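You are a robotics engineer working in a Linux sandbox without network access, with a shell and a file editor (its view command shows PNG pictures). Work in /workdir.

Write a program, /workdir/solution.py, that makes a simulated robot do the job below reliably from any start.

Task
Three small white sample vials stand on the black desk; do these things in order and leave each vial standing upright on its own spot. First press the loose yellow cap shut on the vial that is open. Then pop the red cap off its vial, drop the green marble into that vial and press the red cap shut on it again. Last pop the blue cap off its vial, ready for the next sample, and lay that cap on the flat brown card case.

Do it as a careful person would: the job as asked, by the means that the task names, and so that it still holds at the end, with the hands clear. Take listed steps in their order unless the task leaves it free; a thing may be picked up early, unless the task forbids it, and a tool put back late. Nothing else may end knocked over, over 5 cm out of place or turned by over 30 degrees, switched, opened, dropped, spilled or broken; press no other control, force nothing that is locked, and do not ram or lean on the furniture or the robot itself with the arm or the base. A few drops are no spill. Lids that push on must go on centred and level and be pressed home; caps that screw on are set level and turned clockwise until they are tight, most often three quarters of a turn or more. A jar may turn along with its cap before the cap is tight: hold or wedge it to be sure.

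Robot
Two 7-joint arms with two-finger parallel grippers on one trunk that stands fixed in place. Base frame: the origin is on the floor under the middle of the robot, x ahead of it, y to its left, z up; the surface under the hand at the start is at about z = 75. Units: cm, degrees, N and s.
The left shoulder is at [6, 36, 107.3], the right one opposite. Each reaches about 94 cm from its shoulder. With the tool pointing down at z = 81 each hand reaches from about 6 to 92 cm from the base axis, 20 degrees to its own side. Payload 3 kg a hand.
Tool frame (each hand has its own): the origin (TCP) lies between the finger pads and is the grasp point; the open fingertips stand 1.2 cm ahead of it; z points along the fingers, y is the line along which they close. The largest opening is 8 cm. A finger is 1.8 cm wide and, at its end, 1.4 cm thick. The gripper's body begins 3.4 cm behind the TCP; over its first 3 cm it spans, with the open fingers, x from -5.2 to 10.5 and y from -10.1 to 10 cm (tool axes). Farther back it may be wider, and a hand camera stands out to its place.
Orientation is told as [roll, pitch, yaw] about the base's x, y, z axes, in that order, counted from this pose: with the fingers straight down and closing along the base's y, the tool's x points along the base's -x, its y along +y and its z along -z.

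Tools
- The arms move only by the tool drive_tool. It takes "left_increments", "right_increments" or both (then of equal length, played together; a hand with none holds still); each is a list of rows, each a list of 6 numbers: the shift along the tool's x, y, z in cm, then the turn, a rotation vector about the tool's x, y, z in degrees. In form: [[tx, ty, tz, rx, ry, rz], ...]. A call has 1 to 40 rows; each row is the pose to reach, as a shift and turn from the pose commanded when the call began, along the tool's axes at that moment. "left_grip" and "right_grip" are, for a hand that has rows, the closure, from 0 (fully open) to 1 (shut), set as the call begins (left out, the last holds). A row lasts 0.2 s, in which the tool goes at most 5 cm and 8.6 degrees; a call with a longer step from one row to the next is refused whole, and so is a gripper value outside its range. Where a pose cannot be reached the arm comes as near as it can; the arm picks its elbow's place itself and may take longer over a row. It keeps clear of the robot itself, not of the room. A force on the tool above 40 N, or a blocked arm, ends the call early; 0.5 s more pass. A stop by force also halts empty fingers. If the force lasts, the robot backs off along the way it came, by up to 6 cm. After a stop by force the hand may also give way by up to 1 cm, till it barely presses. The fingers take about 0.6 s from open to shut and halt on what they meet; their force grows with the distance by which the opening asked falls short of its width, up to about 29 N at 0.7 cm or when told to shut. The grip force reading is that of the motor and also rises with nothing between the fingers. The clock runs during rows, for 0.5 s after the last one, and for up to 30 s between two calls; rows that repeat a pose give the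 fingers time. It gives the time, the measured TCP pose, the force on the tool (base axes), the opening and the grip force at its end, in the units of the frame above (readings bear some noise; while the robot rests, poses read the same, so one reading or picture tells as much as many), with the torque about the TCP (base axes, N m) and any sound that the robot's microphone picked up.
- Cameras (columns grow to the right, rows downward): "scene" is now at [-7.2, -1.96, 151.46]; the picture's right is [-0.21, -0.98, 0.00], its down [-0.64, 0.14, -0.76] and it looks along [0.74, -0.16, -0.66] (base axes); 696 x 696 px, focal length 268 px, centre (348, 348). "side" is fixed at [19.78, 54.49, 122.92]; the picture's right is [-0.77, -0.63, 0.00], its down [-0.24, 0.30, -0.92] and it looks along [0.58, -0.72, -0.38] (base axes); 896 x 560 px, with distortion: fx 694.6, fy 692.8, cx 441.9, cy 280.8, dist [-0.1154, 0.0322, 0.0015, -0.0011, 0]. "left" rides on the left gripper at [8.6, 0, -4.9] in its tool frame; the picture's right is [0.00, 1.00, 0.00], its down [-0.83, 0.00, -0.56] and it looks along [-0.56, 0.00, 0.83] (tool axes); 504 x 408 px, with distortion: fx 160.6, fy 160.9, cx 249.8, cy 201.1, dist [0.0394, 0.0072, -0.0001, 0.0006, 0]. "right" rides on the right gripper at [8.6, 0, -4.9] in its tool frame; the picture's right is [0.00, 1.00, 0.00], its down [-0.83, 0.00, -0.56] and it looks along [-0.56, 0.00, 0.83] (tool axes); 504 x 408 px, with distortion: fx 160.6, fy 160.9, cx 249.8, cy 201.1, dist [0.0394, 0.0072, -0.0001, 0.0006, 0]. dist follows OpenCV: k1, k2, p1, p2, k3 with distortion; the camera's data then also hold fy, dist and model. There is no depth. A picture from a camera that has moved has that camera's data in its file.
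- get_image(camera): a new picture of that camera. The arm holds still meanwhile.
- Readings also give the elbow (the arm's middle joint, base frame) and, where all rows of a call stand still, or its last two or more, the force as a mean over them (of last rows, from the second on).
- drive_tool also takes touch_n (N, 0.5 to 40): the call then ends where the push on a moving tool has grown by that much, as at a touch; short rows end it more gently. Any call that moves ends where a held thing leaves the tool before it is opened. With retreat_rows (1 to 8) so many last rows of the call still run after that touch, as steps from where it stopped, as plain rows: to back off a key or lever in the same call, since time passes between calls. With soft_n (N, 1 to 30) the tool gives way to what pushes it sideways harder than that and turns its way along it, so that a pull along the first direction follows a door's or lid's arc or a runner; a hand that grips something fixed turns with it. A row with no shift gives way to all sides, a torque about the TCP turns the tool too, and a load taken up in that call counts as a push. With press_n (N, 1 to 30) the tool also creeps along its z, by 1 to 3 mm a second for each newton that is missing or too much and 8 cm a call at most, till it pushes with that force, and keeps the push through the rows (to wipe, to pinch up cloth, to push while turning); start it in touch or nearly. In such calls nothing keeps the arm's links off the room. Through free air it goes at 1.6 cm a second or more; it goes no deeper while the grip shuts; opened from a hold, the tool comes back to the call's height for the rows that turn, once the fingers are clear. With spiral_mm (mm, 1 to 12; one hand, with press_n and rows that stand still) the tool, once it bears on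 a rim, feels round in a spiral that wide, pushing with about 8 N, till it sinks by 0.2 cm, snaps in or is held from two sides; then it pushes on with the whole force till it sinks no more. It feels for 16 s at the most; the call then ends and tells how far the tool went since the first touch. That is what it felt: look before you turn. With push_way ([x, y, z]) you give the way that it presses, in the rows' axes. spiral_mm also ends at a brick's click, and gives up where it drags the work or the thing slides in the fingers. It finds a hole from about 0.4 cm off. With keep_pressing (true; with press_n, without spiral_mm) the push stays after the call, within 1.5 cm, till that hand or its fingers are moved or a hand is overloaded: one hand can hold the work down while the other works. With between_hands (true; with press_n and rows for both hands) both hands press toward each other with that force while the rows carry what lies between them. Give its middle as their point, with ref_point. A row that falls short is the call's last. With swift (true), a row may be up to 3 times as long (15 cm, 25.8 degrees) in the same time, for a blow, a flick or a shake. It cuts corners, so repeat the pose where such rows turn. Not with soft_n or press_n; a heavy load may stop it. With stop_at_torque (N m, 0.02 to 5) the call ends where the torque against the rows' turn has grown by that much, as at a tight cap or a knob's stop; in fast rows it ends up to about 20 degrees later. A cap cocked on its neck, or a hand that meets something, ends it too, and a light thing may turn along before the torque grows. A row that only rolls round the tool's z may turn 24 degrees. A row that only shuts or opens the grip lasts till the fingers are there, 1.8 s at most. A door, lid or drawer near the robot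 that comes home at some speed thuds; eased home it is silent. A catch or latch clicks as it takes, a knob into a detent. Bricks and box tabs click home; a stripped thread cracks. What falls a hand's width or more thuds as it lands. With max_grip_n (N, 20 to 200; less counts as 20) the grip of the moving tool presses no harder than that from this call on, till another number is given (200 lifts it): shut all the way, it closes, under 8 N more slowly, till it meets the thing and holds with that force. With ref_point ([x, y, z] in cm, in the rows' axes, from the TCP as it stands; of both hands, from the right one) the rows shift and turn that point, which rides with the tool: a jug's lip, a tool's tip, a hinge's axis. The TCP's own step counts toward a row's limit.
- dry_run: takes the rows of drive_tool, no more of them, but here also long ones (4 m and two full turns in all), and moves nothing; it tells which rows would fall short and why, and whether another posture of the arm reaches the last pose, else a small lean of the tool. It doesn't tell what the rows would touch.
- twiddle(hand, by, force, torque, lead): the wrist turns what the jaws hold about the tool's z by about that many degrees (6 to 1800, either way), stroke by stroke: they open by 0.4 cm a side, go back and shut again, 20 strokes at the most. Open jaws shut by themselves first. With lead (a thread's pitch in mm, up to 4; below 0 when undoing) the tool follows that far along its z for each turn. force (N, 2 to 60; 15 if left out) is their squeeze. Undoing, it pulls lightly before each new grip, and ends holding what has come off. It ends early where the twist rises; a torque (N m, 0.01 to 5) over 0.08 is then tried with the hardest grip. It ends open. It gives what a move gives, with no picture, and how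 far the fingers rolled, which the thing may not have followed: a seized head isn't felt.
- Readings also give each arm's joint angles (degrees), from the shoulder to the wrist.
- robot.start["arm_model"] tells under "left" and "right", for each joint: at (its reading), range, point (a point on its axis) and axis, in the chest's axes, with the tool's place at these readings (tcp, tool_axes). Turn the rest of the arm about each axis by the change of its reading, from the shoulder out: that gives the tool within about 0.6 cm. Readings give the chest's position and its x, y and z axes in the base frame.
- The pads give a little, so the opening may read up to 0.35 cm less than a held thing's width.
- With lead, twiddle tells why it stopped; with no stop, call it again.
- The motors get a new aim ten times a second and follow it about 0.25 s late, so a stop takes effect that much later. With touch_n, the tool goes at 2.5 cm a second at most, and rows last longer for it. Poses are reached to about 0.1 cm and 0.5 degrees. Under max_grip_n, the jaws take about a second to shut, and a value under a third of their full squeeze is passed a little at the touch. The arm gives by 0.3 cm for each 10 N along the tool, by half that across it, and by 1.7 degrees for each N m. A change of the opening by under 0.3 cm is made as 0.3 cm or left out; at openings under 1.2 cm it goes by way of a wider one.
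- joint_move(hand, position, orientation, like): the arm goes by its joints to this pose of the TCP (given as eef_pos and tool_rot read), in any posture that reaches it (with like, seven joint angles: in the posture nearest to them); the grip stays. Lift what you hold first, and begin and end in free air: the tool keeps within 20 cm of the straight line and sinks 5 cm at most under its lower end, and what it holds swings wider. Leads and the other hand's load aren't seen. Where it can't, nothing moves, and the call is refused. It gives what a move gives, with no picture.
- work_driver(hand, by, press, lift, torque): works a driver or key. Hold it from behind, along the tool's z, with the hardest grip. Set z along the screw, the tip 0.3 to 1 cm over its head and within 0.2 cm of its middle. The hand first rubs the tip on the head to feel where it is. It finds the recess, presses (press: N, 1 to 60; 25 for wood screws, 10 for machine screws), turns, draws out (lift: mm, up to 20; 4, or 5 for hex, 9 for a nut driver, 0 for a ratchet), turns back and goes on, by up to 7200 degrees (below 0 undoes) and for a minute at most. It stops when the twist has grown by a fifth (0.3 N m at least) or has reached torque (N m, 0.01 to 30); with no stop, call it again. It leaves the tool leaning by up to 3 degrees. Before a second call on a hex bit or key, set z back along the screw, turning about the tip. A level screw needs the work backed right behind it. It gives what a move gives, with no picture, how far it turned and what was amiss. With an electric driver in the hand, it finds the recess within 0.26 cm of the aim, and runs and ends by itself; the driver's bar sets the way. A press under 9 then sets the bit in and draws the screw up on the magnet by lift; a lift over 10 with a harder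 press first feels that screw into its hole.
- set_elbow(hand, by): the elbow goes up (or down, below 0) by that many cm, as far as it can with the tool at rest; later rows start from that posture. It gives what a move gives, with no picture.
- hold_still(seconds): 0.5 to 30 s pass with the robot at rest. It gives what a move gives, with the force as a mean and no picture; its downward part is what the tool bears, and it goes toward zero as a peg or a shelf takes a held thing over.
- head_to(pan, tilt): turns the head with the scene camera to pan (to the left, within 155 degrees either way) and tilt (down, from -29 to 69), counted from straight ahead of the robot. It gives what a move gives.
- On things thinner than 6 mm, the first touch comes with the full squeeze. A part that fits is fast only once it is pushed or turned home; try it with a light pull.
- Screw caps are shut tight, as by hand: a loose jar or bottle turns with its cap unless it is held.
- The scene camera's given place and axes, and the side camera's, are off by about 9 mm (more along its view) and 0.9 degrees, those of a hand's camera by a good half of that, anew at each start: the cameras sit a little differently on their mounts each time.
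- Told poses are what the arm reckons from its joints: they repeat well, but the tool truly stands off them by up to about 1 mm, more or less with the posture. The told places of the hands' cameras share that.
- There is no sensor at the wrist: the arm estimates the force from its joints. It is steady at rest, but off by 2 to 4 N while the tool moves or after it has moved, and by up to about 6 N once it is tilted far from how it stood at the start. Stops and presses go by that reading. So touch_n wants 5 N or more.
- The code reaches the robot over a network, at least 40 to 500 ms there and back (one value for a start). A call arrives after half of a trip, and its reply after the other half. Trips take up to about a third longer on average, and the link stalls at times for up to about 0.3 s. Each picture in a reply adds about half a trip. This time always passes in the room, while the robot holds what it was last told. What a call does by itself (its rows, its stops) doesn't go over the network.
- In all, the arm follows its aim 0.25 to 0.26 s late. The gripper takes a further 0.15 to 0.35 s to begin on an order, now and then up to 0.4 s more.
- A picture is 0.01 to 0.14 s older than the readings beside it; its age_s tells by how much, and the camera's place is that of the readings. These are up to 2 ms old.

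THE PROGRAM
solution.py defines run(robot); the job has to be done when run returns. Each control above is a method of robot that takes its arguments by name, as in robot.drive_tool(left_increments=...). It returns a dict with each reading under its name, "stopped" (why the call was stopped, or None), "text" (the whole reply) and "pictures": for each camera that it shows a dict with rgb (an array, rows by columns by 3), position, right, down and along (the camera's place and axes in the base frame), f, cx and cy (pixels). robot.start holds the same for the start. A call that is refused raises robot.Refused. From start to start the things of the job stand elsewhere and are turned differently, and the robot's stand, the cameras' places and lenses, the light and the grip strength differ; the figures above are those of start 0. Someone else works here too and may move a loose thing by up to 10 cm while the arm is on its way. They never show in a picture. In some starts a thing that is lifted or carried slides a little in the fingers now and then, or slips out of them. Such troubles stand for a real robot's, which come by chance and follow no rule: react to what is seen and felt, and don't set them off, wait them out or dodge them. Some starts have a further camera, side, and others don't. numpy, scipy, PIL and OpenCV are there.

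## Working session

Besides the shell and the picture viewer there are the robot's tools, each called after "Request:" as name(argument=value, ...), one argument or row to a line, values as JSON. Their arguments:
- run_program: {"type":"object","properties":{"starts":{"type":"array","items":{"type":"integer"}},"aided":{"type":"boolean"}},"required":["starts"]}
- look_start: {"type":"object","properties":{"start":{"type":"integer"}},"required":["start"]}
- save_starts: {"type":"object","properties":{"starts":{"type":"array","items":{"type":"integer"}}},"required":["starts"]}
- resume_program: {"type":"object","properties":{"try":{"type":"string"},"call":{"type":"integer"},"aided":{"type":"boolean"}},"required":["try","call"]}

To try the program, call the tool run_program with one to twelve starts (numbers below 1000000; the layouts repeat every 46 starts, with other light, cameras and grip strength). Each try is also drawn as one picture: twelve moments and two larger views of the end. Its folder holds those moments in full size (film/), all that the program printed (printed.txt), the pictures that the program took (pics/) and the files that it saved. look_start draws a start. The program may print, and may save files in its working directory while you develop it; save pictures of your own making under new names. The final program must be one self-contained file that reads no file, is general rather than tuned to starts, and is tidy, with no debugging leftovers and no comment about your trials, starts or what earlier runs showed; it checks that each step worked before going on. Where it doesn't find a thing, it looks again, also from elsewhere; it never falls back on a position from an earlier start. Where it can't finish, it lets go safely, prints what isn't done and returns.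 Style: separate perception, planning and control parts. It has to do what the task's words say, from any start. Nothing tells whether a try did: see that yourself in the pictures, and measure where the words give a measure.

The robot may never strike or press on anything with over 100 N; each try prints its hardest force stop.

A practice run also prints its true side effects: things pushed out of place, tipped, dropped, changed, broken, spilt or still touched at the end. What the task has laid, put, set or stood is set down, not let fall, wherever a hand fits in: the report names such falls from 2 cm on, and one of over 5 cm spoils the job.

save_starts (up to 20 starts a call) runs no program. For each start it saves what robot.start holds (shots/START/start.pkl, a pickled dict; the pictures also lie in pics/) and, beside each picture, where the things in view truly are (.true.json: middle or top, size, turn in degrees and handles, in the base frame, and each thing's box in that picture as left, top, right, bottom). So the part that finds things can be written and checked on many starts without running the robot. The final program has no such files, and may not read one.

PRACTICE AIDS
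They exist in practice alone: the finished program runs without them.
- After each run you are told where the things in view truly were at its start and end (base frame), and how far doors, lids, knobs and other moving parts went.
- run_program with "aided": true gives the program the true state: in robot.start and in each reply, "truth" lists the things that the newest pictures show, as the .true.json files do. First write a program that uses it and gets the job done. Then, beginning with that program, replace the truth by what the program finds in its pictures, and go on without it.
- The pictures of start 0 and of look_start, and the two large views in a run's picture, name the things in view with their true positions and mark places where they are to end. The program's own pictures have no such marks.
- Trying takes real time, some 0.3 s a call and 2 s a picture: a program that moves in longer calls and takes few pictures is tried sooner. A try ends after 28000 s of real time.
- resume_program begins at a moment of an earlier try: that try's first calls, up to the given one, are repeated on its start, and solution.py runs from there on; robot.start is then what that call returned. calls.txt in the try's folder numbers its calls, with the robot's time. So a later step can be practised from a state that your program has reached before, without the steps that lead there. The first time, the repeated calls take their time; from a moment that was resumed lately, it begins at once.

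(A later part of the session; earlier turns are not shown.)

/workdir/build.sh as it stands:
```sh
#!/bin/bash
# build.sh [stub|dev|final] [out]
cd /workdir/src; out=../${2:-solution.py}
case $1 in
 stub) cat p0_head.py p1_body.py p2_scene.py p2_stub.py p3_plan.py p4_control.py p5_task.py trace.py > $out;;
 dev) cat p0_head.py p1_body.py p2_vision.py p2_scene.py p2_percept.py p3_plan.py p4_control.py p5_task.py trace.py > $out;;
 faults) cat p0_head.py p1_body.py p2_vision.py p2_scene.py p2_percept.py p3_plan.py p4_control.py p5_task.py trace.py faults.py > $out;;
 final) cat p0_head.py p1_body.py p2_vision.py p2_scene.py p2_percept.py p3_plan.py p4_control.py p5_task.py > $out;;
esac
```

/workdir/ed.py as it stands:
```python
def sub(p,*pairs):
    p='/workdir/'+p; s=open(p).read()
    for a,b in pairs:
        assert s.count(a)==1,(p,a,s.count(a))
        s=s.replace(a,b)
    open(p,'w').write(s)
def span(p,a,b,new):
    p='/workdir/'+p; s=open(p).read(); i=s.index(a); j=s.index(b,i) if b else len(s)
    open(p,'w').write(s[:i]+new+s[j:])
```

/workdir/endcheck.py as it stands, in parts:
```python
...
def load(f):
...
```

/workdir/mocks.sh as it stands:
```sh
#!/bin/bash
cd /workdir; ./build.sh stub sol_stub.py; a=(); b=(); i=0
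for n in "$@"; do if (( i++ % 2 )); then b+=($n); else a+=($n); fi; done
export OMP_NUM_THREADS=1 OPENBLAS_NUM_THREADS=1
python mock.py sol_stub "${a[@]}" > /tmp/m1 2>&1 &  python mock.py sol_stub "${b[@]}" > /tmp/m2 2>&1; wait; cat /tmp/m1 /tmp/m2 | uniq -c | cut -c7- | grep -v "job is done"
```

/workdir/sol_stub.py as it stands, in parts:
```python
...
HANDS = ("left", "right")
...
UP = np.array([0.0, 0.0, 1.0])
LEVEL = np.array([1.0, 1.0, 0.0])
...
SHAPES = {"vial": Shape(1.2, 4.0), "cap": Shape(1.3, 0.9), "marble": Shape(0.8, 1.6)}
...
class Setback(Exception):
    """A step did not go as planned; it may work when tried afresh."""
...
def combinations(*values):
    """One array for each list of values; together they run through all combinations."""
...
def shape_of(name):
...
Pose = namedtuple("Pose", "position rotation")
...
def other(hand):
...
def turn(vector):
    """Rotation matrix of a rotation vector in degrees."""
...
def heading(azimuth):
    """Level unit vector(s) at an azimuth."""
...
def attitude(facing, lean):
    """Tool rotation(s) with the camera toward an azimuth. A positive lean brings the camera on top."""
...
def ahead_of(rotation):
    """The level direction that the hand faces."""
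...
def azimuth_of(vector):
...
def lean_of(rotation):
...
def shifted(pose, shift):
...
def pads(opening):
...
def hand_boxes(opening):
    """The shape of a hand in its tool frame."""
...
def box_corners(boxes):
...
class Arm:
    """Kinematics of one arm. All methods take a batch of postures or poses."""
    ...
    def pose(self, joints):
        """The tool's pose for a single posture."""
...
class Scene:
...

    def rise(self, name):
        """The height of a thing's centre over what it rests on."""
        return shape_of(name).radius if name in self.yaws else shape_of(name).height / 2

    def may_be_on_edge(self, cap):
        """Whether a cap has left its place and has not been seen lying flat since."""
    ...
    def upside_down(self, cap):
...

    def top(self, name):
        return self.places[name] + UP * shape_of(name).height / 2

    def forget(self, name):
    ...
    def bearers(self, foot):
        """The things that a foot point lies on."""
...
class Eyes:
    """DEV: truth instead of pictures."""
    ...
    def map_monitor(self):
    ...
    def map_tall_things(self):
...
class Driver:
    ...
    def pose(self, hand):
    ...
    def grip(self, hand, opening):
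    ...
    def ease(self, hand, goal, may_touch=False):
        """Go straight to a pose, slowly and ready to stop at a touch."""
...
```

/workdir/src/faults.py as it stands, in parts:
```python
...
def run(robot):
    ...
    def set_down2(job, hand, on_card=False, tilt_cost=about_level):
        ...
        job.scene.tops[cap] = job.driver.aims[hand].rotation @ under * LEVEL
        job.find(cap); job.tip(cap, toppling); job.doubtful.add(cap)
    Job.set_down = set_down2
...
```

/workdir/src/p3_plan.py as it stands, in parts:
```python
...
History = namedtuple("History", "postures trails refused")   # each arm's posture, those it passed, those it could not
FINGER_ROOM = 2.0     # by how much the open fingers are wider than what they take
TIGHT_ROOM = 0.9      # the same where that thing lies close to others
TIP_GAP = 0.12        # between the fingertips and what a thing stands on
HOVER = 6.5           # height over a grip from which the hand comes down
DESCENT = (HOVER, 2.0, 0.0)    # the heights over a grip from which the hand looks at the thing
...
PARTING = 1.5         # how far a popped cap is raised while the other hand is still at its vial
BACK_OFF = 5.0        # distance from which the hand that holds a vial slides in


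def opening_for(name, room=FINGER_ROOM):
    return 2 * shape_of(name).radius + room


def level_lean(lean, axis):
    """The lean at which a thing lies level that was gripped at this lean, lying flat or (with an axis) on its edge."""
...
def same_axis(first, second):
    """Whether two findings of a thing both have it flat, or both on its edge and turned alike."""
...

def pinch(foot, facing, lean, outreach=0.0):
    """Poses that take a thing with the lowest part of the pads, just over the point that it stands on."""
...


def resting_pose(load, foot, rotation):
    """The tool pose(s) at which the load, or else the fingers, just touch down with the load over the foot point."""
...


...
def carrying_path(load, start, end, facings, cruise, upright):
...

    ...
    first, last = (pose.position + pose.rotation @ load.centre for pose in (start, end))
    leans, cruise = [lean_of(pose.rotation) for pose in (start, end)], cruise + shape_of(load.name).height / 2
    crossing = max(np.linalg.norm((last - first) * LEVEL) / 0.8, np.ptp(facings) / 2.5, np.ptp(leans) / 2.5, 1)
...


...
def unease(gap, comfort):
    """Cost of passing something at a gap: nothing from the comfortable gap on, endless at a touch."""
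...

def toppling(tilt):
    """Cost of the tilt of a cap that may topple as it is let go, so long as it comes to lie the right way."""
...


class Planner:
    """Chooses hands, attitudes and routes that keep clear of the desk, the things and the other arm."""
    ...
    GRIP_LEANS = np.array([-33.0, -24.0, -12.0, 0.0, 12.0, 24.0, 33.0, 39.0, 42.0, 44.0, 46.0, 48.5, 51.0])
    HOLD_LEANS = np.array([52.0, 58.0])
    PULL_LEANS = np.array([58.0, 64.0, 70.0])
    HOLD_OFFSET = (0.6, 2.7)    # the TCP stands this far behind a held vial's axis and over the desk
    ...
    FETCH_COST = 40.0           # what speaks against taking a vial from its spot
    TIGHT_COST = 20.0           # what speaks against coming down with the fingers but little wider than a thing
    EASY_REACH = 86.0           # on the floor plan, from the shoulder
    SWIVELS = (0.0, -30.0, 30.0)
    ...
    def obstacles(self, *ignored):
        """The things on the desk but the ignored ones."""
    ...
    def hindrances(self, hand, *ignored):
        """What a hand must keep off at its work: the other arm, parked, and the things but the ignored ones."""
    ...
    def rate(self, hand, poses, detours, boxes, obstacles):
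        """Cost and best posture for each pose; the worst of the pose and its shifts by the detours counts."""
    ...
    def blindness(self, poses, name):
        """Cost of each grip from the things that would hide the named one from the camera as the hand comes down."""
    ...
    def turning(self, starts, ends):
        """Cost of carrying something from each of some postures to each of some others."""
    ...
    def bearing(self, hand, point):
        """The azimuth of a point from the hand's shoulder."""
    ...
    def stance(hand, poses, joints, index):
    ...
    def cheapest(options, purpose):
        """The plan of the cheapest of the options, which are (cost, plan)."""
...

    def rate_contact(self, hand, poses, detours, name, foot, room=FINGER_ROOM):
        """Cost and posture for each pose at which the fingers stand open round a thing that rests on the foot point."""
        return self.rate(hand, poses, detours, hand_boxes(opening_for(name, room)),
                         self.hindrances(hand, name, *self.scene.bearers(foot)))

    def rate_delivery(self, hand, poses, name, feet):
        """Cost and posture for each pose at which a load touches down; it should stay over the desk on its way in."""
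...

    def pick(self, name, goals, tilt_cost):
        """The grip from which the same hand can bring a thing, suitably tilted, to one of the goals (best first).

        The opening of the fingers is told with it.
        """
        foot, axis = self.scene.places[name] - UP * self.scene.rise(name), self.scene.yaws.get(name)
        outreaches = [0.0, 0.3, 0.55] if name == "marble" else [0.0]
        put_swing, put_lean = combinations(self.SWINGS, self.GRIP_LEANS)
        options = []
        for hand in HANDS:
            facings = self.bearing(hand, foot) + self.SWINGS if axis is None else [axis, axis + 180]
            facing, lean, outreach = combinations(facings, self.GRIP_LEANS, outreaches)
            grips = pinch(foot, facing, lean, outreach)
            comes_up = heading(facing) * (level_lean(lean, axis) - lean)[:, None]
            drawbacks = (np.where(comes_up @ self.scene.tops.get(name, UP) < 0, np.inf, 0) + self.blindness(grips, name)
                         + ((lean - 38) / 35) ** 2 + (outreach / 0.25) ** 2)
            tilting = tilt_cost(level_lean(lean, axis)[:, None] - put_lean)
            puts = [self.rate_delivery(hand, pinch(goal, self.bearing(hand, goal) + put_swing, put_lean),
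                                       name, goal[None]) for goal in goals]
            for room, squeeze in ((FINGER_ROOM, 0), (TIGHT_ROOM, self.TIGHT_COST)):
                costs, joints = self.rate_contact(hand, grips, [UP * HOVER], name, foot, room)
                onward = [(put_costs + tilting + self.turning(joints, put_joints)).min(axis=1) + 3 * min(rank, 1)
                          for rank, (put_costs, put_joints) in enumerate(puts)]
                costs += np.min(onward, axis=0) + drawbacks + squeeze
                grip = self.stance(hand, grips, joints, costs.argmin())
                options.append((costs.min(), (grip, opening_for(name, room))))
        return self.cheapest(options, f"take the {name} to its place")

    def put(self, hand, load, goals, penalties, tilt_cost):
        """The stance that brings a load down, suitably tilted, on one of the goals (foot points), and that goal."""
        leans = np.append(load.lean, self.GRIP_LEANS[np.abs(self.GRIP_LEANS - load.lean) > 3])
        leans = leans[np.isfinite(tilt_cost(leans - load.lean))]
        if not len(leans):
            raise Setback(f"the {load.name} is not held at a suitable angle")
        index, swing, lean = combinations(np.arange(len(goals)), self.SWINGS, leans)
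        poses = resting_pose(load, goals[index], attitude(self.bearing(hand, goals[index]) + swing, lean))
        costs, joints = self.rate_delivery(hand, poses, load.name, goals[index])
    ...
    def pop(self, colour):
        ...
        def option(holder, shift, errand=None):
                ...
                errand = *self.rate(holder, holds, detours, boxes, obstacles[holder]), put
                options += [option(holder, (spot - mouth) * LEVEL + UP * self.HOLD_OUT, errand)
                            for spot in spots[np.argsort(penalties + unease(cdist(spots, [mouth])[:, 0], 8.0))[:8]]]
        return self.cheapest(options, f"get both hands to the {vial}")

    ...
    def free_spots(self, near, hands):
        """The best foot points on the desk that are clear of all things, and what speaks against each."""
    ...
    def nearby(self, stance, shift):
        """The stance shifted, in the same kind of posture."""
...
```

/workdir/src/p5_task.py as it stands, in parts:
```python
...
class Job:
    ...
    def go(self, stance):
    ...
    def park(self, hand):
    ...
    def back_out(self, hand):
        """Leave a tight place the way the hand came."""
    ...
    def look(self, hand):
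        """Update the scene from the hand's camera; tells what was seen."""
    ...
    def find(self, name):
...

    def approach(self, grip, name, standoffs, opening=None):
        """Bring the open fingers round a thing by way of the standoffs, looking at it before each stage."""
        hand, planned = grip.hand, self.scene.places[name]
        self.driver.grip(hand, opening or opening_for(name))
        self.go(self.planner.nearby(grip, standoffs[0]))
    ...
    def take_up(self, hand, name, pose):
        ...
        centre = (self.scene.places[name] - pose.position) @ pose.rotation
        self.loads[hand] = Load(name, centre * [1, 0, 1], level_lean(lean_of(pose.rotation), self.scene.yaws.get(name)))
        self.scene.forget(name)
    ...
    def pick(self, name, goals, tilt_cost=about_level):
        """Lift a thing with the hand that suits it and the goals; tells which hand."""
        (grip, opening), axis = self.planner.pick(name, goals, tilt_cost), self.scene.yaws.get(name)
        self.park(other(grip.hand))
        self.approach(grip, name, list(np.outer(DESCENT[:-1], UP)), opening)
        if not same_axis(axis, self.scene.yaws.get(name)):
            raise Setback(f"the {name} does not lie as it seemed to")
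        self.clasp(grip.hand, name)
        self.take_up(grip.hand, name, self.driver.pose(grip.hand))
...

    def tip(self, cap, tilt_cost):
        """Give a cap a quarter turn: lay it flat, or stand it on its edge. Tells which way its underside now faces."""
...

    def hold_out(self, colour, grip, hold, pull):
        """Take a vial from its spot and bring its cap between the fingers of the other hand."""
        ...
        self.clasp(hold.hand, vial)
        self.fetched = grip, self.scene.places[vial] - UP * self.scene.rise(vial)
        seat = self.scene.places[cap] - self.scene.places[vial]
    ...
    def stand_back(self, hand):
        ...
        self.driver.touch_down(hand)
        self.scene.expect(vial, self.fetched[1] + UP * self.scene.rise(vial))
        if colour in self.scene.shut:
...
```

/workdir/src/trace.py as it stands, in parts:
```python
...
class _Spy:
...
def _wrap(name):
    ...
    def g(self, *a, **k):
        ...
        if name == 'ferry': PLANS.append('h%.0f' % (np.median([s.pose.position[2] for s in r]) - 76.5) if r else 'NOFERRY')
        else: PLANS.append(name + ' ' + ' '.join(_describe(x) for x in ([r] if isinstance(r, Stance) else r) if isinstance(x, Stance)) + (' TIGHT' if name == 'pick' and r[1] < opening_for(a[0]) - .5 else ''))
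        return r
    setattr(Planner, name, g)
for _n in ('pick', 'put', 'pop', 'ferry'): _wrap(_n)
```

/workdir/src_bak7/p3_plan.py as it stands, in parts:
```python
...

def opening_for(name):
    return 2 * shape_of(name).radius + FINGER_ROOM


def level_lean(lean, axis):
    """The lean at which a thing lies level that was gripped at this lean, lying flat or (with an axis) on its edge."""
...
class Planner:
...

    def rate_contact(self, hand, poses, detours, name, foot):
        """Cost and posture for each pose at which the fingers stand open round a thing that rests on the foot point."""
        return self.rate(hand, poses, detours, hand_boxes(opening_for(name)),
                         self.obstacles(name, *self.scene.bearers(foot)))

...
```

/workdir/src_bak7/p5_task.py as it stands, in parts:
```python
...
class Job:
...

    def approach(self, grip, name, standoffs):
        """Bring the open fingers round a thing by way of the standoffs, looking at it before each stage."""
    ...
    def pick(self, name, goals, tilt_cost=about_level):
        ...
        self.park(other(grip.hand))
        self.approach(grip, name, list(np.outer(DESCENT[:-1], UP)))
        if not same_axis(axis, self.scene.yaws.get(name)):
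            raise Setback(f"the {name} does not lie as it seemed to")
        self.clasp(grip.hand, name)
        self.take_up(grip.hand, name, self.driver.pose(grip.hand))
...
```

```bash
cd /workdir && cat > /tmp/e.py <<'EOF'
from ed import *
P='src/p3_plan.py'; T='src/p5_task.py'; S='src/p2_scene.py'
sub(P,
 ("TIGHT_ROOM = 0.9      # the same where that thing lies close to others\n",""),
 ("    TIGHT_COST = 20.0           # what speaks against coming down with the fingers but little wider than a thing\n",""),
 ("BACK_OFF = 5.0        # distance from which the hand that holds a vial slides in\n",
  "BACK_OFF = 5.0        # distance from which the hand that holds a vial slides in\n"
  "RUN_UP = 1.7          # how far from the middle of a cap on its edge the fingers begin to push it over\n"),
 ("    HOLD_LEANS = np.array([52.0, 58.0])\n","    PUSH_LEANS = np.array([-24.0, -12.0, 0.0, 12.0, 24.0, 33.0])\n    HOLD_LEANS = np.array([52.0, 58.0])\n"),
 ("""    def rate_contact(self, hand, poses, detours, name, foot, room=FINGER_ROOM):""","""    def rate_contact(self, hand, poses, detours, name, foot):"""),
 ("hand_boxes(opening_for(name, room)),\n","hand_boxes(opening_for(name)),\n"),
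)
span(P,"def opening_for(","def pinch(",'''def opening_for(name):
    return 2 * shape_of(name).radius + FINGER_ROOM


''')
span(P,"def resting_pose(","def resting_pose(",'''def prod(point, way, facing, lean):
    """Poses at which the part of the shut fingertips that is foremost along a way stands at a point."""
    rotations, corners = attitude(facing, lean), box_corners(pads(0.0))
    tips = corners[corners[:, 2] > 0] @ rotations.transpose(0, 2, 1)
    return Pose(point - np.einsum("nk,nki->ni", softmax(4 * tips @ way, axis=1), tips), rotations)


''')
span(P,"def toppling(","class Planner","")
span(P,"    def pick(self","    def put(self",'''    def pick(self, name, goals, tilt_cost):
        """The grip from which the same hand can bring a thing, suitably tilted, to one of the goals (best first)."""
        foot, outreaches = self.scene.foot(name), [0.0, 0.3, 0.55] if name == "marble" else [0.0]
        put_swing, put_lean = combinations(self.SWINGS, self.GRIP_LEANS)
        options = []
        for hand in HANDS:
            facing, lean, outreach = combinations(self.bearing(hand, foot) + self.SWINGS, self.GRIP_LEANS, outreaches)
            grips = pinch(foot, facing, lean, outreach)
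            costs, joints = self.rate_contact(hand, grips, [UP * HOVER], name, foot)
            puts = [self.rate_delivery(hand, pinch(goal, self.bearing(hand, goal) + put_swing, put_lean),
                                       name, goal[None]) for goal in goals]
            onward = [(put_costs + tilt_cost(lean[:, None] - put_lean) + self.turning(joints, put_joints)).min(axis=1)
                      + 3 * min(rank, 1) for rank, (put_costs, put_joints) in enumerate(puts)]
            costs += (np.min(onward, axis=0) + self.blindness(grips, name)
                      + ((lean - 38) / 35) ** 2 + (outreach / 0.25) ** 2)
            options.append((costs.min(), self.stance(hand, grips, joints, costs.argmin())))
        return self.cheapest(options, f"take the {name} to its place")

    def push(self, cap):
        """The stance from which the shut fingers push over a cap that stands on its edge, and their stroke.

        The face that they push on comes to lie on top.
        """
        centre, radius = self.scene.places[cap], SHAPES["cap"].radius
        ways = heading(self.scene.yaws[cap] + np.array([0.0, 180.0]))
        others, options = self.obstacles(cap, *self.scene.bearers(centre)), []
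        for hand, way in itertools.product(HANDS, ways[ways @ self.scene.tops.get(cap, UP) <= 0]):
            facing, lean = combinations(self.bearing(hand, centre) + self.SWINGS, self.PUSH_LEANS)
            poses, stroke = prod(centre - RUN_UP * way + UP * radius / 2, way, facing, lean), 1.6 * RUN_UP * way
            costs, joints = self.rate(hand, poses, [UP * HOVER, stroke], hand_boxes(0.0), self.hindrances(hand, cap))
            landing = np.min(cdist([centre + RUN_UP * way], others[:, :3]) - others[:, 3], initial=np.inf)
            costs += self.blindness(poses, cap) + (lean / 24) ** 2 + 20 * max(radius + 0.5 - landing, 0)
            options.append((costs.min(), (self.stance(hand, poses, joints, costs.argmin()), stroke)))
        return self.cheapest(options, f"push the {cap} over")

''')
sub(S,('''    def rise(self, name):
        """The height of a thing's centre over what it rests on."""
        return shape_of(name).radius if name in self.yaws else shape_of(name).height / 2

''',''),
('''    def top(self, name):
''','''    def foot(self, name):
        return self.places[name] - UP * shape_of(name).height / 2

    def top(self, name):
'''))
sub(T,
 ("def approach(self, grip, name, standoffs, opening=None):","def approach(self, grip, name, standoffs):"),
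 ("opening or opening_for(name)","opening_for(name)"),
 ("level_lean(lean_of(pose.rotation), self.scene.yaws.get(name))","lean_of(pose.rotation)"),
 ("""        (grip, opening), axis = self.planner.pick(name, goals, tilt_cost), self.scene.yaws.get(name)
""","""        grip = self.planner.pick(name, goals, tilt_cost)
"""),
 ("""        self.approach(grip, name, list(np.outer(DESCENT[:-1], UP)), opening)
        if not same_axis(axis, self.scene.yaws.get(name)):
            raise Setback(f"the {name} does not lie as it seemed to")
""","""        self.approach(grip, name, list(np.outer(DESCENT[:-1], UP)))
        if name in self.scene.yaws:
            raise Setback(f"the {name} stands on its edge")
"""),
 ("self.scene.places[vial] - UP * self.scene.rise(vial)","self.scene.foot(vial)"),
 ("self.fetched[1] + UP * self.scene.rise(vial)",'self.fetched[1] + UP * SHAPES["vial"].height / 2'),
)
span(T,"    def tip(self","    def hold_out(",'''    def stand_on_edge(self, cap):
        """Give an upside-down cap a quarter turn."""
        hand = self.pick(cap, self.planner.free_spots(self.scene.places[cap], [])[0][::8], on_edge)
        top = -UP @ self.driver.aims[hand].rotation
        self.set_down(hand, tilt_cost=on_edge)
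        self.scene.tops[cap] = self.driver.aims[hand].rotation @ top * LEVEL

    def topple(self, cap):
        """Push over a cap that stands on its edge."""
        (stance, stroke), planned, axis = self.planner.push(cap), self.scene.places[cap], self.scene.yaws[cap]
        hand = stance.hand
        self.park(other(hand))
        self.driver.grip(hand, 0.0)
        self.go(self.planner.nearby(stance, HOVER * UP))
        start = shifted(stance.pose, self.drift(hand, cap, planned))
        if cap not in self.scene.yaws or abs(heading(axis) @ heading(self.scene.yaws[cap])) < 0.95:
            raise Setback(f"the {cap} does not lie as it seemed to")
        self.ways_out[hand] = [self.driver.aims[hand]]
        self.driver.ease(hand, start)
        self.ways_out[hand].append(start)
        self.scene.forget(cap)
        self.driver.ease(hand, shifted(start, stroke))
        self.back_out(hand)
        self.driver.grip(hand, opening_for(cap))
        self.look(hand)

    def set_right(self, cap):
        """See to it that a cap lies flat, with its top up as far as that is known."""
        if self.scene.upside_down(cap) and cap not in self.scene.yaws:
            self.stand_on_edge(cap)
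            self.find(cap)
        if cap in self.scene.yaws:
            self.topple(cap)
            self.find(cap)
        if cap in self.scene.yaws:
            raise Setback(f"the {cap} still stands on its edge")

''')
sub('src/trace.py',(" + (' TIGHT' if name == 'pick' and r[1] < opening_for(a[0]) - .5 else '')",""),("('pick', 'put', 'pop', 'ferry')","('pick', 'put', 'pop', 'ferry', 'push')"))
sub('src/faults.py',("job.find(cap); job.tip(cap, toppling); job.doubtful.add(cap)","job.find(cap); job.topple(cap); job.doubtful.add(cap)"))
EOF
PYTHONPATH=. python /tmp/e.py && ./build.sh stub sol_stub.py && cat > /tmp/dbg4.py <<'EOF'
import sys,pickle,numpy as np
sys.path.insert(0,'/workdir'); np.set_printoptions(suppress=True,precision=2,linewidth=200)
from sol_stub import *
r='/workdir/runs/027_start0/'; d=pickle.load(open(r+'look031.pkl','rb')); st=pickle.load(open(r+'start.pkl','rb'))
e=Eyes(); e.A=np.eye(3); e.tablet=np.array([50.1,-26.8,85.1]); e.map_monitor(); e.map_tall_things(); sc=e.scene
sc.places.update(d['est']); sc.yaws.update(d['yaws']); sc.homes=dict(pickle.load(open(r+'look010.pkl','rb'))['est']); print(d['est'],d['yaws'])
arms={h:Arm(st,h) for h in HANDS}; pl=Planner(arms,sc,History({h:np.array(st[h+'_joint angles']) for h in HANDS},{h:[] for h in HANDS},{h:[] for h in HANDS}))
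name='red cap'
import time
for t in (24,204,None):
    sc.tops[name]=heading(float(t)) if t else UP; t0=time.time()
    try: g,o=pl.push(name); print(g.hand,azimuth_of(ahead_of(g.pose.rotation)),lean_of(g.pose.rotation),g.pose.position-sc.places[name],o,time.time()-t0)
    except Setback as s: print(s)
EOF
python /tmp/dbg4.py; cat mock.py
```

```text
{'blue cap': array([67.4 ,  1.8 , 79.45]), 'card': array([86.1, -0.9, 75.6]), 'yellow cap': array([66.33, -8.48, 79.45]), 'red vial': array([74.97,  9.83, 77.  ]), 'red cap': array([79.47,  3.11, 76.3 ]), 'marble': array([74.97,  9.83, 76.2 ]), 'yellow vial': array([66.33, -8.48, 77.  ]), 'blue vial': array([67.4,  1.8, 77. ])} {'card': np.float64(75.2474091076933), 'red cap': np.float64(24.0)}
left 173.8753325653827 -12.000000000000002 [2.3  1.86 1.96] [-2.48 -1.11  0.  ] 0.7211041450500488
left 137.8753325653827 -12.000000000000002 [-3.22 -1.05  1.61] [2.48 1.11 0.  ] 1.0180282592773438
left 137.8753325653827 -12.000000000000002 [-3.22 -1.05  1.61] [2.48 1.11 0.  ] 1.9302995204925537
"""offline mock robot: python mock.py module start... ; checks clearances against true furniture"""
import sys, pickle, importlib, numpy as np, os, time
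from scipy.spatial.transform import Rotation as Rot
from tab import things
import srch
S=importlib.import_module(sys.argv[1])
class Refused(Exception): pass
class Mock:
    Refused=Refused
    def __init__(s,n,rng=None,stand=None):
        st=pickle.load(open(f'/workdir/shots/{n}/start.pkl','rb')); T=things(n)
        tab=[t for t in T if t['name']=='tablet'][0]; tab=dict(tab)
        old=np.array(tab['centre']),tab['yaw']
        if stand is not None: tab['centre'],tab['yaw']=[stand[0],stand[1],85.1],stand[2]-76
        s.tab=tab; A=S.turn([0,0,tab['yaw']+121]); W=s.W=lambda p:(np.array(p,float)-[50.1,-26.8,85.1])@A.T+tab['centre']; s.A=A
        again=lambda p:(np.array(p,float)-old[0])@S.turn([0,0,tab['yaw']-old[1]]).T+tab['centre']
        s.big,s.desk=[[(W(c),h,A@R) for c,h,R in B] for B in srch.env([0,0])]
        s.p={'red vial':W([75,9.9,77]),'blue vial':W([67.5,1.8,77]),'yellow vial':W([66.5,-8.5,77]),'yellow cap':W([75,-8.5,75.45])}
        for c in('red','blue'): s.p[c+' cap']=s.p[c+' vial']+[0,0,2.45]
        s.p['marble']=again([t for t in T if t['name']=='marble'][0]['centre']); card=[t for t in T if t['name']=='card case'][0]; s.card=again(card['centre']); s.yaw=card['yaw']+tab['yaw']-old[1]
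        if rng is not None:
            u=np.array([.7071,.7071,0]); v=np.array([.7071,-.7071,0])
            def spot(r,z):
                while True:
                    q=np.array([rng.uniform(62,92),rng.uniform(-20,25),z]); p=W(q)
                    if not(41.2+r+2<q@v<64 and q@u<78-r): continue
                    if min(np.hypot(p[0]-6,p[1]-y) for y in(36,-36))>89: continue
                    if min(np.linalg.norm((p-c)[:2]) for c in s.p.values())>r+2.5 and np.linalg.norm((p-tab['centre'])[:2])>19+r: return p
            s.p.pop('marble'); s.card=spot(5.5,75.6); s.yaw=rng.uniform(-180,180)
            while True:
                m=spot(1,75.8)
                if np.linalg.norm(m-s.card)>7.5: break
            s.p['marble']=m
        s.arms={h:S.Arm(st,h) for h in S.HANDS}; s.q={h:np.array(st[h+'_joint angles']) for h in S.HANDS}
        s.cmd={h:s.arms[h].pose(s.q[h]) for h in S.HANDS}; s.act=dict(s.cmd); s.w={h:8. for h in S.HANDS}; s.held={h:None for h in S.HANDS}
        s.up={n:np.array([0,0,1.]) for n in s.p}; s.upt={}; s.tilt=0; s.flip=os.environ.get('FLIP'); s.shut={'red','blue'}; s.t=0; s.F={h:0 for h in S.HANDS}; s.sound=''; s.worst={}; s.notes=[]
        s.start=dict(st,**s.reply()); s.start['pictures']=dict(truth=s.truth()); s.shell=S.box_edges(S.hand_boxes(4.),1.2); s.palm=S.box_edges(S.PALM,1.2)
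    def truth(s):
        return [dict(name='marble' if n=='marble' else 'sample vial' if 'vial' in n else 'sample vial lid',centre=list(p),up=s.up[n]) for n,p in s.p.items()]+[dict(name='card case',centre=list(s.card),yaw=s.yaw),s.tab]
    def reply(s):
        r=dict(stopped=None,text=s.sound,t=round(s.t,1)); s.sound=''
        for h in S.HANDS:
            r.update({h+'_eef_pos':s.act[h].position.round(2).tolist(),h+'_tool_rot':Rot.from_matrix(s.act[h].rotation@S.TOOL_DOWN).as_euler('xyz',degrees=True).tolist(),h+'_width':s.w[h],h+'_ft_force':[0,0,round(s.F[h],1)],h+'_grip_force':0,h+'_joint angles':s.q[h].tolist()})
        return r
    def check(s,h,Q):
        import inspect
        a=s.arms[h]; P=a.forward(Q)[0]; L=a.links(Q); H=s.shell@P.rotation.transpose(0,2,1)+P.position[:,None]
        where=[f.function for f in inspect.stack() if f.function in('survey','close_vial','open_vial','drop_marble','lay_on_card','park','recover','set_down','go','inspect','find')]
        for n,B in(('tablet',s.big[:2]),('helmet',s.big[2:3]),('monitor',s.big[3:])):
            f=(lambda X:np.linalg.norm(X-B[0][0]+[0,0,5.4],axis=-1)-12.2) if n=='helmet' else (lambda X:srch.sdf(B,X))
            g=min(f(H).min(),(f(L)-a.LINK_RADII).min())
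            if g<s.worst.get(n,[99])[0]: s.worst[n]=(round(float(g),1),h[0],'/'.join(where[::-1]),int(s.t))
    def exact(s,h,pose,q):
        a=s.arms[h]; tool,pts,ax=a.forward(q); e=np.r_[pose.position-tool.position[0],20*Rot.from_matrix(pose.rotation@tool.rotation[0].T).as_rotvec()]
        J=np.hstack([np.cross(ax[0],tool.position[0]-pts[0]),20*ax[0]]).T
        return np.clip(q+np.degrees(J.T@np.linalg.solve(J@J.T+.3*np.eye(6),e)),a.low,a.high),[np.linalg.norm(e)]
    def carry(s,h):
        if s.held[h]:
            n,c=s.held[h]; s.p[n]=s.act[h].position+s.act[h].rotation@c; col=n.split()[0]
            if 'vial' in n and col in s.shut and not any(v and 'cap' in v[0] for v in s.held.values()): s.p[col+' cap']=s.p[n]+[0,0,2.45]
            s.up[n]=s.act[h].rotation@s.upt[h]
            if 'vial' in n: s.tilt=max(s.tilt,np.degrees(np.arccos(min(1,s.up[n][2]))))
    def joint_move(s,hand,position,orientation,like):
        pose=S.Pose(np.array(position),Rot.from_euler('xyz',orientation,degrees=True).as_matrix()@S.TOOL_DOWN)
        q=np.array(like)[None]
        for _ in range(4): q,miss=s.exact(hand,pose,q)
        if miss[0]>0.3: raise Refused(f'unreachable {miss}')
        o=S.other(hand); R=np.r_[S.Arm.LINK_RADII,np.full(9,6.)]; g=min((S.cdist(b,s.arms[o].body(s.q[o][None])[0])-R[:,None]-R).min() for b in s.arms[hand].body(np.linspace(s.q[hand],q[0],8)))
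        if g<s.worst.get('self',[99])[0]: s.worst['self']=(round(float(g),1),hand[0],int(s.t))
        if g<1: raise Refused(f'self {g:.1f}')
        s.check(hand,np.linspace(s.q[hand],q[0],8)); s.t+=1+np.abs(q[0]-s.q[hand]).max()/40; s.q[hand]=q[0]; s.cmd[hand]=s.act[hand]=pose; s.carry(hand); return s.reply()
    def drive_tool(s,**k):
        for h in S.HANDS:
            if h+'_increments' not in k: continue
            rows=np.array(k[h+'_increments']); assert len(rows)<=40; c=s.cmd[h]; c0=c.rotation; s.t+=.5+.2*len(rows); Q=[]
            for r in rows:
                pose=S.Pose(c.position+c.rotation@r[:3],c.rotation@S.turn(r[3:]))
                q,miss=s.arms[h].refine(S.Pose(pose.position[None],pose.rotation[None]),s.q[h][None],4); s.q[h]=q[0]; Q.append(q[0])
            if miss[0]>0.2: s.notes.append(f'miss {miss[0]:.1f}')
            s.check(h,np.array(Q)); s.cmd[h]=s.act[h]=pose; s.F[h]=0
            if h+'_grip' in k:
                w=8*(1-k[h+'_grip']); s.w[h]=w
                if w<0.1:
                    n=min(s.p,key=lambda n:np.linalg.norm(s.p[n]-pose.position+[0,0,.9]))
                    if np.linalg.norm(s.p[n]-pose.position)<1.5: s.w[h]=2*S.shape_of(n).radius-.15; s.held[h]=(n,(s.p[n]-pose.position)@pose.rotation); s.upt[h]=s.up[n]@pose.rotation
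                elif s.held[h]:
                    n=s.held[h][0]; s.held[h]=None
                    if 'cap' in n and n.split()[0] not in s.shut:
                        u=s.up[n]; base=s.p[n][2]-75>1.5 and abs(u[2])>.3
                        s.up[n]=u*[1,1,0]/np.linalg.norm(u[:2])*.993-[0,0,.12] if abs(u[2])<.25 else np.array([0,0,np.sign(u[2])])
                        s.p[n][2]=75+1.2*base+(1.3 if abs(u[2])<.25 else .45)
                        if s.flip and n==s.flip+' cap': s.up[n]=-s.up[n]; s.flip=None
                    if n=='marble' and np.linalg.norm((s.p[n]-s.p['red vial'])[:2])<.4: s.p[n]=s.p['red vial']-[0,0,.8]
            if s.held[h] and 'cap' in s.held[h][0]:
                n,c=s.held[h]; col=n.split()[0]; d=pose.position+pose.rotation@c-s.p[col+' vial']-[0,0,2.45]
                if np.linalg.norm(d[:2])<.4 and (d[2]<0 or col in s.shut):
                    s.F[h]=-20*d[2]; s.act[h]=S.shifted(pose,[0,0,-d[2]])
                    if col in s.shut and d[2]>.8: s.shut.remove(col); s.sound='heard: pop'; s.F[h]=0; s.act[h]=pose
                    elif col not in s.shut and d[2]<-.9 and s.up[n][2]>.9: s.shut.add(col); s.sound='heard: snap'
            if s.held[h] and 'cap' in s.held[h][0]:
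                c=s.act[h].position+s.act[h].rotation@s.held[h][1]; on=all(np.abs((c-s.card)@S.turn([0,0,s.yaw]))[:2]<[3.3,4.5]); lean=S.lean_of(pose.rotation)
                uz=abs(s.up[s.held[h][0]][2]); low=min(c[2]-.45*uz-1.3*np.sqrt(max(0,1-uz**2)),pose.position[2]-S.tip_drop(lean))-75-1.2*on
                if low<0: s.act[h]=S.shifted(pose,[0,0,-low])
            if s.held[h] and 'vial' in s.held[h][0]:
                low=(pose.position+pose.rotation@s.held[h][1])[2]-77
                if low<0: s.act[h]=S.shifted(pose,[0,0,-low])
            s.carry(h)
        return s.reply()
    def get_image(s,camera): s.t+=.2; return dict(text='',stopped=None,pictures={camera:dict(truth=s.truth())})
if __name__=='__main__':
    os.makedirs(f'/tmp/mock{os.getpid()}',exist_ok=True)
    for a in sys.argv[2:]:
        n,*stand=a.split(':'); n=int(n); stand=list(map(float,stand)) or None; os.chdir('/workdir'); m=Mock(n%100 if n%100<40 else n%30,np.random.default_rng(n) if n>=100 else None,stand); os.chdir(f'/tmp/mock{os.getpid()}')
        print('---',a,'marble',m.p['marble'].round(1),'card',m.card.round(1))
        p0={n:p.copy() for n,p in m.p.items()}; S.run(m); print('   ',m.worst,m.notes,flush=True)
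        print('    cap on card',((m.p['blue cap']-m.card)@S.turn([0,0,m.yaw])).round(1),'vial tilt %.1f'%m.tilt,'shift %.2f'%max(np.linalg.norm(m.p[n]-p0[n]) for n in p0 if 'vial' in n))
```

```bash
cd /workdir && cat > /tmp/e.py <<'EOF'
from ed import *
sub('mock.py',("            if s.held[h] and 'cap' in s.held[h][0]:\n                n,c=s.held[h]; col",
"""            if s.w[h]<.1 and not s.held[h] and np.linalg.norm((pose.position-c.position)[:2])>2:
                way=(pose.position-c.position)/np.linalg.norm(pose.position-c.position)
                for n in s.p:
                    if 'cap' in n and abs(s.up[n][2])<.5 and np.linalg.norm(s.p[n]-pose.position)<3 and abs(s.up[n]@way)>.9:
                        s.up[n]=np.array([0,0,-np.sign(s.up[n]@way)]); s.p[n]=s.p[n]+1.75*way-[0,0,.85]
            if s.held[h] and 'cap' in s.held[h][0]:
                n,c=s.held[h]; col"""))
sub('src/p3_plan.py',("""                options += [option(holder, (spot - mouth) * LEVEL + UP * self.HOLD_OUT, errand)
                            for spot in spots[np.argsort(penalties + unease(cdist(spots, [mouth])[:, 0], 8.0))[:8]]]
""","""                penalties += unease(np.linalg.norm(spots - mouth, axis=1), 8.0)
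                options += [option(holder, (spot - mouth) * LEVEL + UP * self.HOLD_OUT, errand)
                            for spot in spots[np.argsort(penalties)[:8]]]
"""))
EOF
PYTHONPATH=. python /tmp/e.py && FLIP=red ./mocks.sh 0 32 5 35 2>&1 | cut -c1-900; ./build.sh faults
```

```text
1 --- 0 marble [89.2 16.4 75.8] card [86.1 -0.8 75.6]
3 Setback: the red cap did not snap shut.
4 Setback: the right arm is hindered.
2 Setback: the red cap did not snap shut.
1 pick r(-44,24); put r(-78,24); h7; pop l(-80,58) r(85,64); put r(107,33); h6; pick l(29,48); put l(57,44); h7; pick l(136,0); put l(129,0); h4; put l(136,-12); h4; pick l(40,24); put l(57,24); h5; put l(54,24); h5; pick r(38,44); put r(141,-33); NOFERRY; pick r(21,24); put r(34,24); h7; put r(24,24); h5; put r(24,24); h3; put r(24,24); h3; put r(24,24); h3; put r(-27,12); h3; pick l(-105,48); put l(-165,-33); NOFERRY; pick l(-24,12); put l(-3,12); h6; put l(-24,12); h6; pick l(-105,44); put l(-165,-33); NOFERRY; pick r(93,33); put r(88,33); h5; put r(105,24); h5; pick l(-105,48); put l(-165,-33); NOFERRY; pick l(135,-12); put l(153,-12); h2; pop l(-45,58) r(120,64); put r(42,51); put r(42,51); h8
1 calls 606 robot time 750.1 cpu 214
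1     {'self': (17.2, 'r', 38), 'tablet': (2.2, 'r', 'open_vial/set_down/go', 718), 'helmet': (1.8, 'l', 'open_vial', 151), 'monitor': (2.0, 'r', 'open_vial/set_down/go', 716)} []
1     cap on card [ 0.  -1.4  1.1] vial tilt 0.0 shift 0.00
1 --- 5 marble [83.4 15.3 75.8] card [ 81.5 -11.   75.6]
9 Setback: the red cap did not snap shut.
3 Setback: the left arm is hindered.
1 Not done: press the red cap shut; pop the blue cap off; lay the blue cap on the card case; see that the vials stand upright.
1 pick r(-98,33); put r(-119,33); h7; pop l(-85,58) r(85,64); put r(42,42); h6; pick l(39,46); put l(40,46); h7; pick r(54,33); put r(71,33); h5; put r(54,39); h5; pick r(54,39); put r(47,39); h7; put r(54,39); h7; pick l(158,-33); put l(-63,48); NOFERRY; pick l(-75,39); put l(-92,39); h7; put l(-75,33); h5; pick l(-75,51); put l(-157,-33); NOFERRY; pick l(11,33); put l(4,33); h7; put l(23,33); h7; pick l(-169,-33); put l(25,48); h2; pick l(25,51); put l(28,51); h7; put l(25,46); h7; pick l(25,51); put l(142,-33); NOFERRY; pick l(22,12); put l(16,12); h6; put l(23,24); h6; pick l(-169,-33); put l(25,48); h2; pick l(-5,24); put l(-17,24); h7; put l(-0,33); h7; pick l(12,48); put l(142,-33); NOFERRY; pick l(-74,33); put l(-68,33); h7; put l(-75,33); h5; pick l(-75,48); put l(-157,-33); NOFERRY; pick l(35,12); put l(40,12); h6; put l(35,12); h6; put l(35,12); h2; put l(35,12); h2; h2
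1 calls 708 robot time 855.2 cpu 209
1     {'self': (17.9, 'l', 16), 'tablet': (4.1, 'r', 'open_vial/set_down/go', 156), 'helmet': (0.2, 'l', 'close_vial', 649), 'monitor': (8.6, 'r', 'close_vial/go', 78)} []
1     cap on card [ -4.  -14.6   3.9] vial tilt 0.0 shift 0.00
1 --- 32 marble [68.2 -3.7 75.8] card [86.5 14.3 75.6]
3 Setback: the red cap did not snap shut.
4 Setback: the right arm is hindered.
1 pick l(-102,33); put l(-118,33); h7; pop l(-95,58) r(75,64); put r(34,46); h6; pick l(153,0); put l(151,0); h2; pick r(121,12); put r(127,12); h6; put r(133,0); h4; pick l(124,12); put l(151,12); h2; put l(136,0); h2; pick r(-131,-33); put r(58,48); h2; pick r(-14,42); put r(-5,42); h7; put r(-14,42); h7; put r(-14,42); h3; put r(-14,42); h3; put r(-14,42); h3; put r(-38,33); h5; pick l(-80,48); put l(159,-33); h2; pick l(147,0); put l(175,0); h2; pop l(-45,58) r(120,64); put r(44,42); h6; pick l(51,33); put l(27,42); h5
1 calls 483 robot time 619.7 cpu 161
1     {'self': (15.5, 'r', 38), 'tablet': (2.2, 'r', 'open_vial/set_down/go', 566), 'helmet': (1.0, 'l', 'open_vial', 135), 'monitor': (2.1, 'r', 'open_vial/go', 516)} []
1     cap on card [-0.  -0.   1.1] vial tilt 0.0 shift 0.00
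1 --- 35 marble [62.7 70.  75.8] card [49.3 67.9 75.6]
6 Setback: the red cap did not snap shut.
2 Setback: the left arm is hindered.
1 Not done: press the red cap shut; pop the blue cap off; lay the blue cap on the card case; see that the vials stand upright.
1 pick l(-60,33); put l(-78,33); h7; put r(-7,48); pop l(-155,52) r(15,70) l(-145,52); h4; h4; put r(-7,51); h6; pick l(61,46); put l(91,46); h7; pick l(-109,24); put l(-137,24); h8; put l(-141,24); h7; pick l(-153,33); put l(-161,33); h7; put l(-153,33); h5; pick l(-153,48); put l(146,-33); h4; pick l(-178,24); put l(175,24); h3; put l(-166,12); h3; pick l(-106,51); put l(146,-33); h4; pick l(-178,24); put l(151,24); h5; put l(-166,12); h3; pick l(-106,51); put l(146,-33); h4; pick l(-154,12); put l(-113,12); h6; put l(-154,12); h6; pick l(-118,48); put l(146,-33); h4; pick l(110,12); put l(127,12); h4; put l(66,12); h4; put l(66,12); h2; put l(66,12); h2; put l(66,12); h2; put l(40,12); h2; put l(40,12); h2; put l(40,12); h2; put l(40,12); h2; put l(16,12); h2; put l(16,12); h2; put l(16,12); h2; put l(16,12); h2; put l(93,0); h2
1 calls 582 robot time 704.2 cpu 401
1     {'self': (1.9, 'r', 119), 'tablet': (2.2, 'l', 'close_vial', 226), 'helmet': (10.1, 'l', 'open_vial', 148), 'monitor': (2.2, 'l', 'close_vial', 313)} []
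1     cap on card [16.9 17.1  3.9] vial tilt 0.0 shift 0.08
```

```bash
cd /workdir && cat src/p2_stub.py; diff src_bak8/p5_task.py src/p5_task.py
```

```text
class Eyes:
    """DEV: truth instead of pictures."""
    def __init__(self):
        self.scene, self.tablet, self.log = Scene(), None, []
        self.album = []; self.lids = None; self.lastp = {}

    def take(self, truth, skip=None):
        seen = set(); sc = self.scene; got = {}
        lids = [np.array(t['centre']) for t in truth if t['name'] == 'sample vial lid']
        vials = [np.array(t['centre']) for t in truth if t['name'] == 'sample vial']
        if not self.lastp:
            tab = [t for t in truth if t['name'] == 'tablet'][0]; self.A = turn([0, 0, tab['yaw'] + 121])
            vials.sort(key=lambda c: (c @ self.A)[1])
            for c, v in zip(('yellow', 'blue', 'red'), vials): self.lastp[c + ' vial'] = v
            for l in lids:
                c = 'yellow' if l[2] < 77 else min(('red', 'blue'), key=lambda c: np.linalg.norm(self.lastp[c + ' vial'] - l))
                self.lastp[c + ' cap'] = l
            assert len(self.lastp) == 6
        from scipy.optimize import linear_sum_assignment
        for kind, L in (('vial', vials), ('cap', lids)):
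            if not L: continue
            C = np.array([[np.linalg.norm(self.lastp[f'{c} {kind}'] - l) ** .5 for c in COLOURS] for l in L])
            for i, j in zip(*linear_sum_assignment(C)): got[f'{COLOURS[j]} {kind}'] = L[i]
        for t in truth:
            if t['name'] == 'marble': got['marble'] = np.array(t['centre'])
            if t['name'] == 'card case': got['card'] = np.array(t['centre']); sc.yaws['card'] = t['yaw']
            if t['name'] == 'tablet' and self.tablet is None: self.tablet = np.array(t['centre'])
        self.lastp.update(got)
        for n, c in got.items():
            if n in skip: continue
            sc.places[n] = c; seen.add(n)
            if 'cap' in n:
                u = [t['up'] for t in truth if np.allclose(t['centre'], c)][0]; sc.yaws.pop(n, None)
                if abs(u[2]) < .1: sc.yaws[n] = azimuth_of(u) % 180
        return seen, got

    def glance(self, pictures):
        self.held = {}
        self.take(pictures['truth'], ())

    def digest(self, hand, pose, r):
        load = self.scene.loads[hand]
        if load: self.lastp[load.name] = pose.position + pose.rotation @ load.centre
        if load and 'vial' in load.name and load.name.split()[0] in self.scene.shut: self.lastp[load.name.split()[0] + ' cap'] = self.lastp[load.name] + 2.45 * UP
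        skip = [l.name for l in self.scene.loads.values() if l]
        seen, got = self.take(r['truth'], skip + [n.split()[0] + ' cap' for n in skip if 'vial' in n and n.split()[0] in self.scene.shut])
        if load and load.name in got: self.scene.loads[hand] = load._replace(centre=(got[load.name] - pose.position) @ pose.rotation)
        return seen

    def map_card(self): pass

    def map_monitor(self):
        A = turn([0, 0, 133])
        self.scene.furniture = [Box(self.W(np.array([88.7, -21.6, 75 + 23.25]) + A @ [-.3, 0, 0]), np.array([3, 35, 23.25]), self.A @ A)]

    def W(self, p): return (p - [50.1, -26.8, 85.1]) @ self.A.T + self.tablet

    def map_tall_things(self):
        self.scene.tall = self.W(np.load('/workdir/v/tall.npy'))
126c126
<     def approach(self, grip, name, standoffs, opening=None):
---
>     def approach(self, grip, name, standoffs):
129c129
<         self.driver.grip(hand, opening or opening_for(name))
---
>         self.driver.grip(hand, opening_for(name))
147c147
<         self.loads[hand] = Load(name, centre * [1, 0, 1], level_lean(lean_of(pose.rotation), self.scene.yaws.get(name)))
---
>         self.loads[hand] = Load(name, centre * [1, 0, 1], lean_of(pose.rotation))
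165c165
<         (grip, opening), axis = self.planner.pick(name, goals, tilt_cost), self.scene.yaws.get(name)
---
>         grip = self.planner.pick(name, goals, tilt_cost)
167,169c167,169
<         self.approach(grip, name, list(np.outer(DESCENT[:-1], UP)), opening)
<         if not same_axis(axis, self.scene.yaws.get(name)):
<             raise Setback(f"the {name} does not lie as it seemed to")
---
>         self.approach(grip, name, list(np.outer(DESCENT[:-1], UP)))
>         if name in self.scene.yaws:
>             raise Setback(f"the {name} stands on its edge")
213,219c213,237
<     def tip(self, cap, tilt_cost):
<         """Give a cap a quarter turn: lay it flat, or stand it on its edge. Tells which way its underside now faces."""
<         hand = self.pick(cap, self.planner.free_spots(self.scene.places[cap], [])[0][::4], tilt_cost)
<         underside = -UP @ self.driver.aims[hand].rotation
<         self.set_down(hand, tilt_cost=tilt_cost)
<         self.scene.tops.pop(cap, None)
<         return self.driver.aims[hand].rotation @ underside
---
>     def stand_on_edge(self, cap):
>         """Give an upside-down cap a quarter turn."""
>         hand = self.pick(cap, self.planner.free_spots(self.scene.places[cap], [])[0][::8], on_edge)
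>         top = -UP @ self.driver.aims[hand].rotation
>         self.set_down(hand, tilt_cost=on_edge)
>         self.scene.tops[cap] = self.driver.aims[hand].rotation @ top * LEVEL
> 
>     def topple(self, cap):
>         """Push over a cap that stands on its edge."""
>         (stance, stroke), planned, axis = self.planner.push(cap), self.scene.places[cap], self.scene.yaws[cap]
>         hand = stance.hand
>         self.park(other(hand))
>         self.driver.grip(hand, 0.0)
>         self.go(self.planner.nearby(stance, HOVER * UP))
>         start = shifted(stance.pose, self.drift(hand, cap, planned))
>         if cap not in self.scene.yaws or abs(heading(axis) @ heading(self.scene.yaws[cap])) < 0.95:
>             raise Setback(f"the {cap} does not lie as it seemed to")
>         self.ways_out[hand] = [self.driver.aims[hand]]
>         self.driver.ease(hand, start)
>         self.ways_out[hand].append(start)
>         self.scene.forget(cap)
>         self.driver.ease(hand, shifted(start, stroke))
>         self.back_out(hand)
>         self.driver.grip(hand, opening_for(cap))
>         self.look(hand)
224c242,246
<             self.scene.tops[cap] = self.tip(cap, on_edge) * LEVEL
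---
>             self.stand_on_edge(cap)
>             self.find(cap)
>         if cap in self.scene.yaws:
>             self.topple(cap)
>             self.find(cap)
226c248
<             self.tip(cap, toppling)
---
>             raise Setback(f"the {cap} still stands on its edge")
234c256
<         self.fetched = grip, self.scene.places[vial] - UP * self.scene.rise(vial)
---
>         self.fetched = grip, self.scene.foot(vial)
253c275
<         self.scene.expect(vial, self.fetched[1] + UP * self.scene.rise(vial))
---
>         self.scene.expect(vial, self.fetched[1] + UP * SHAPES["vial"].height / 2)
```

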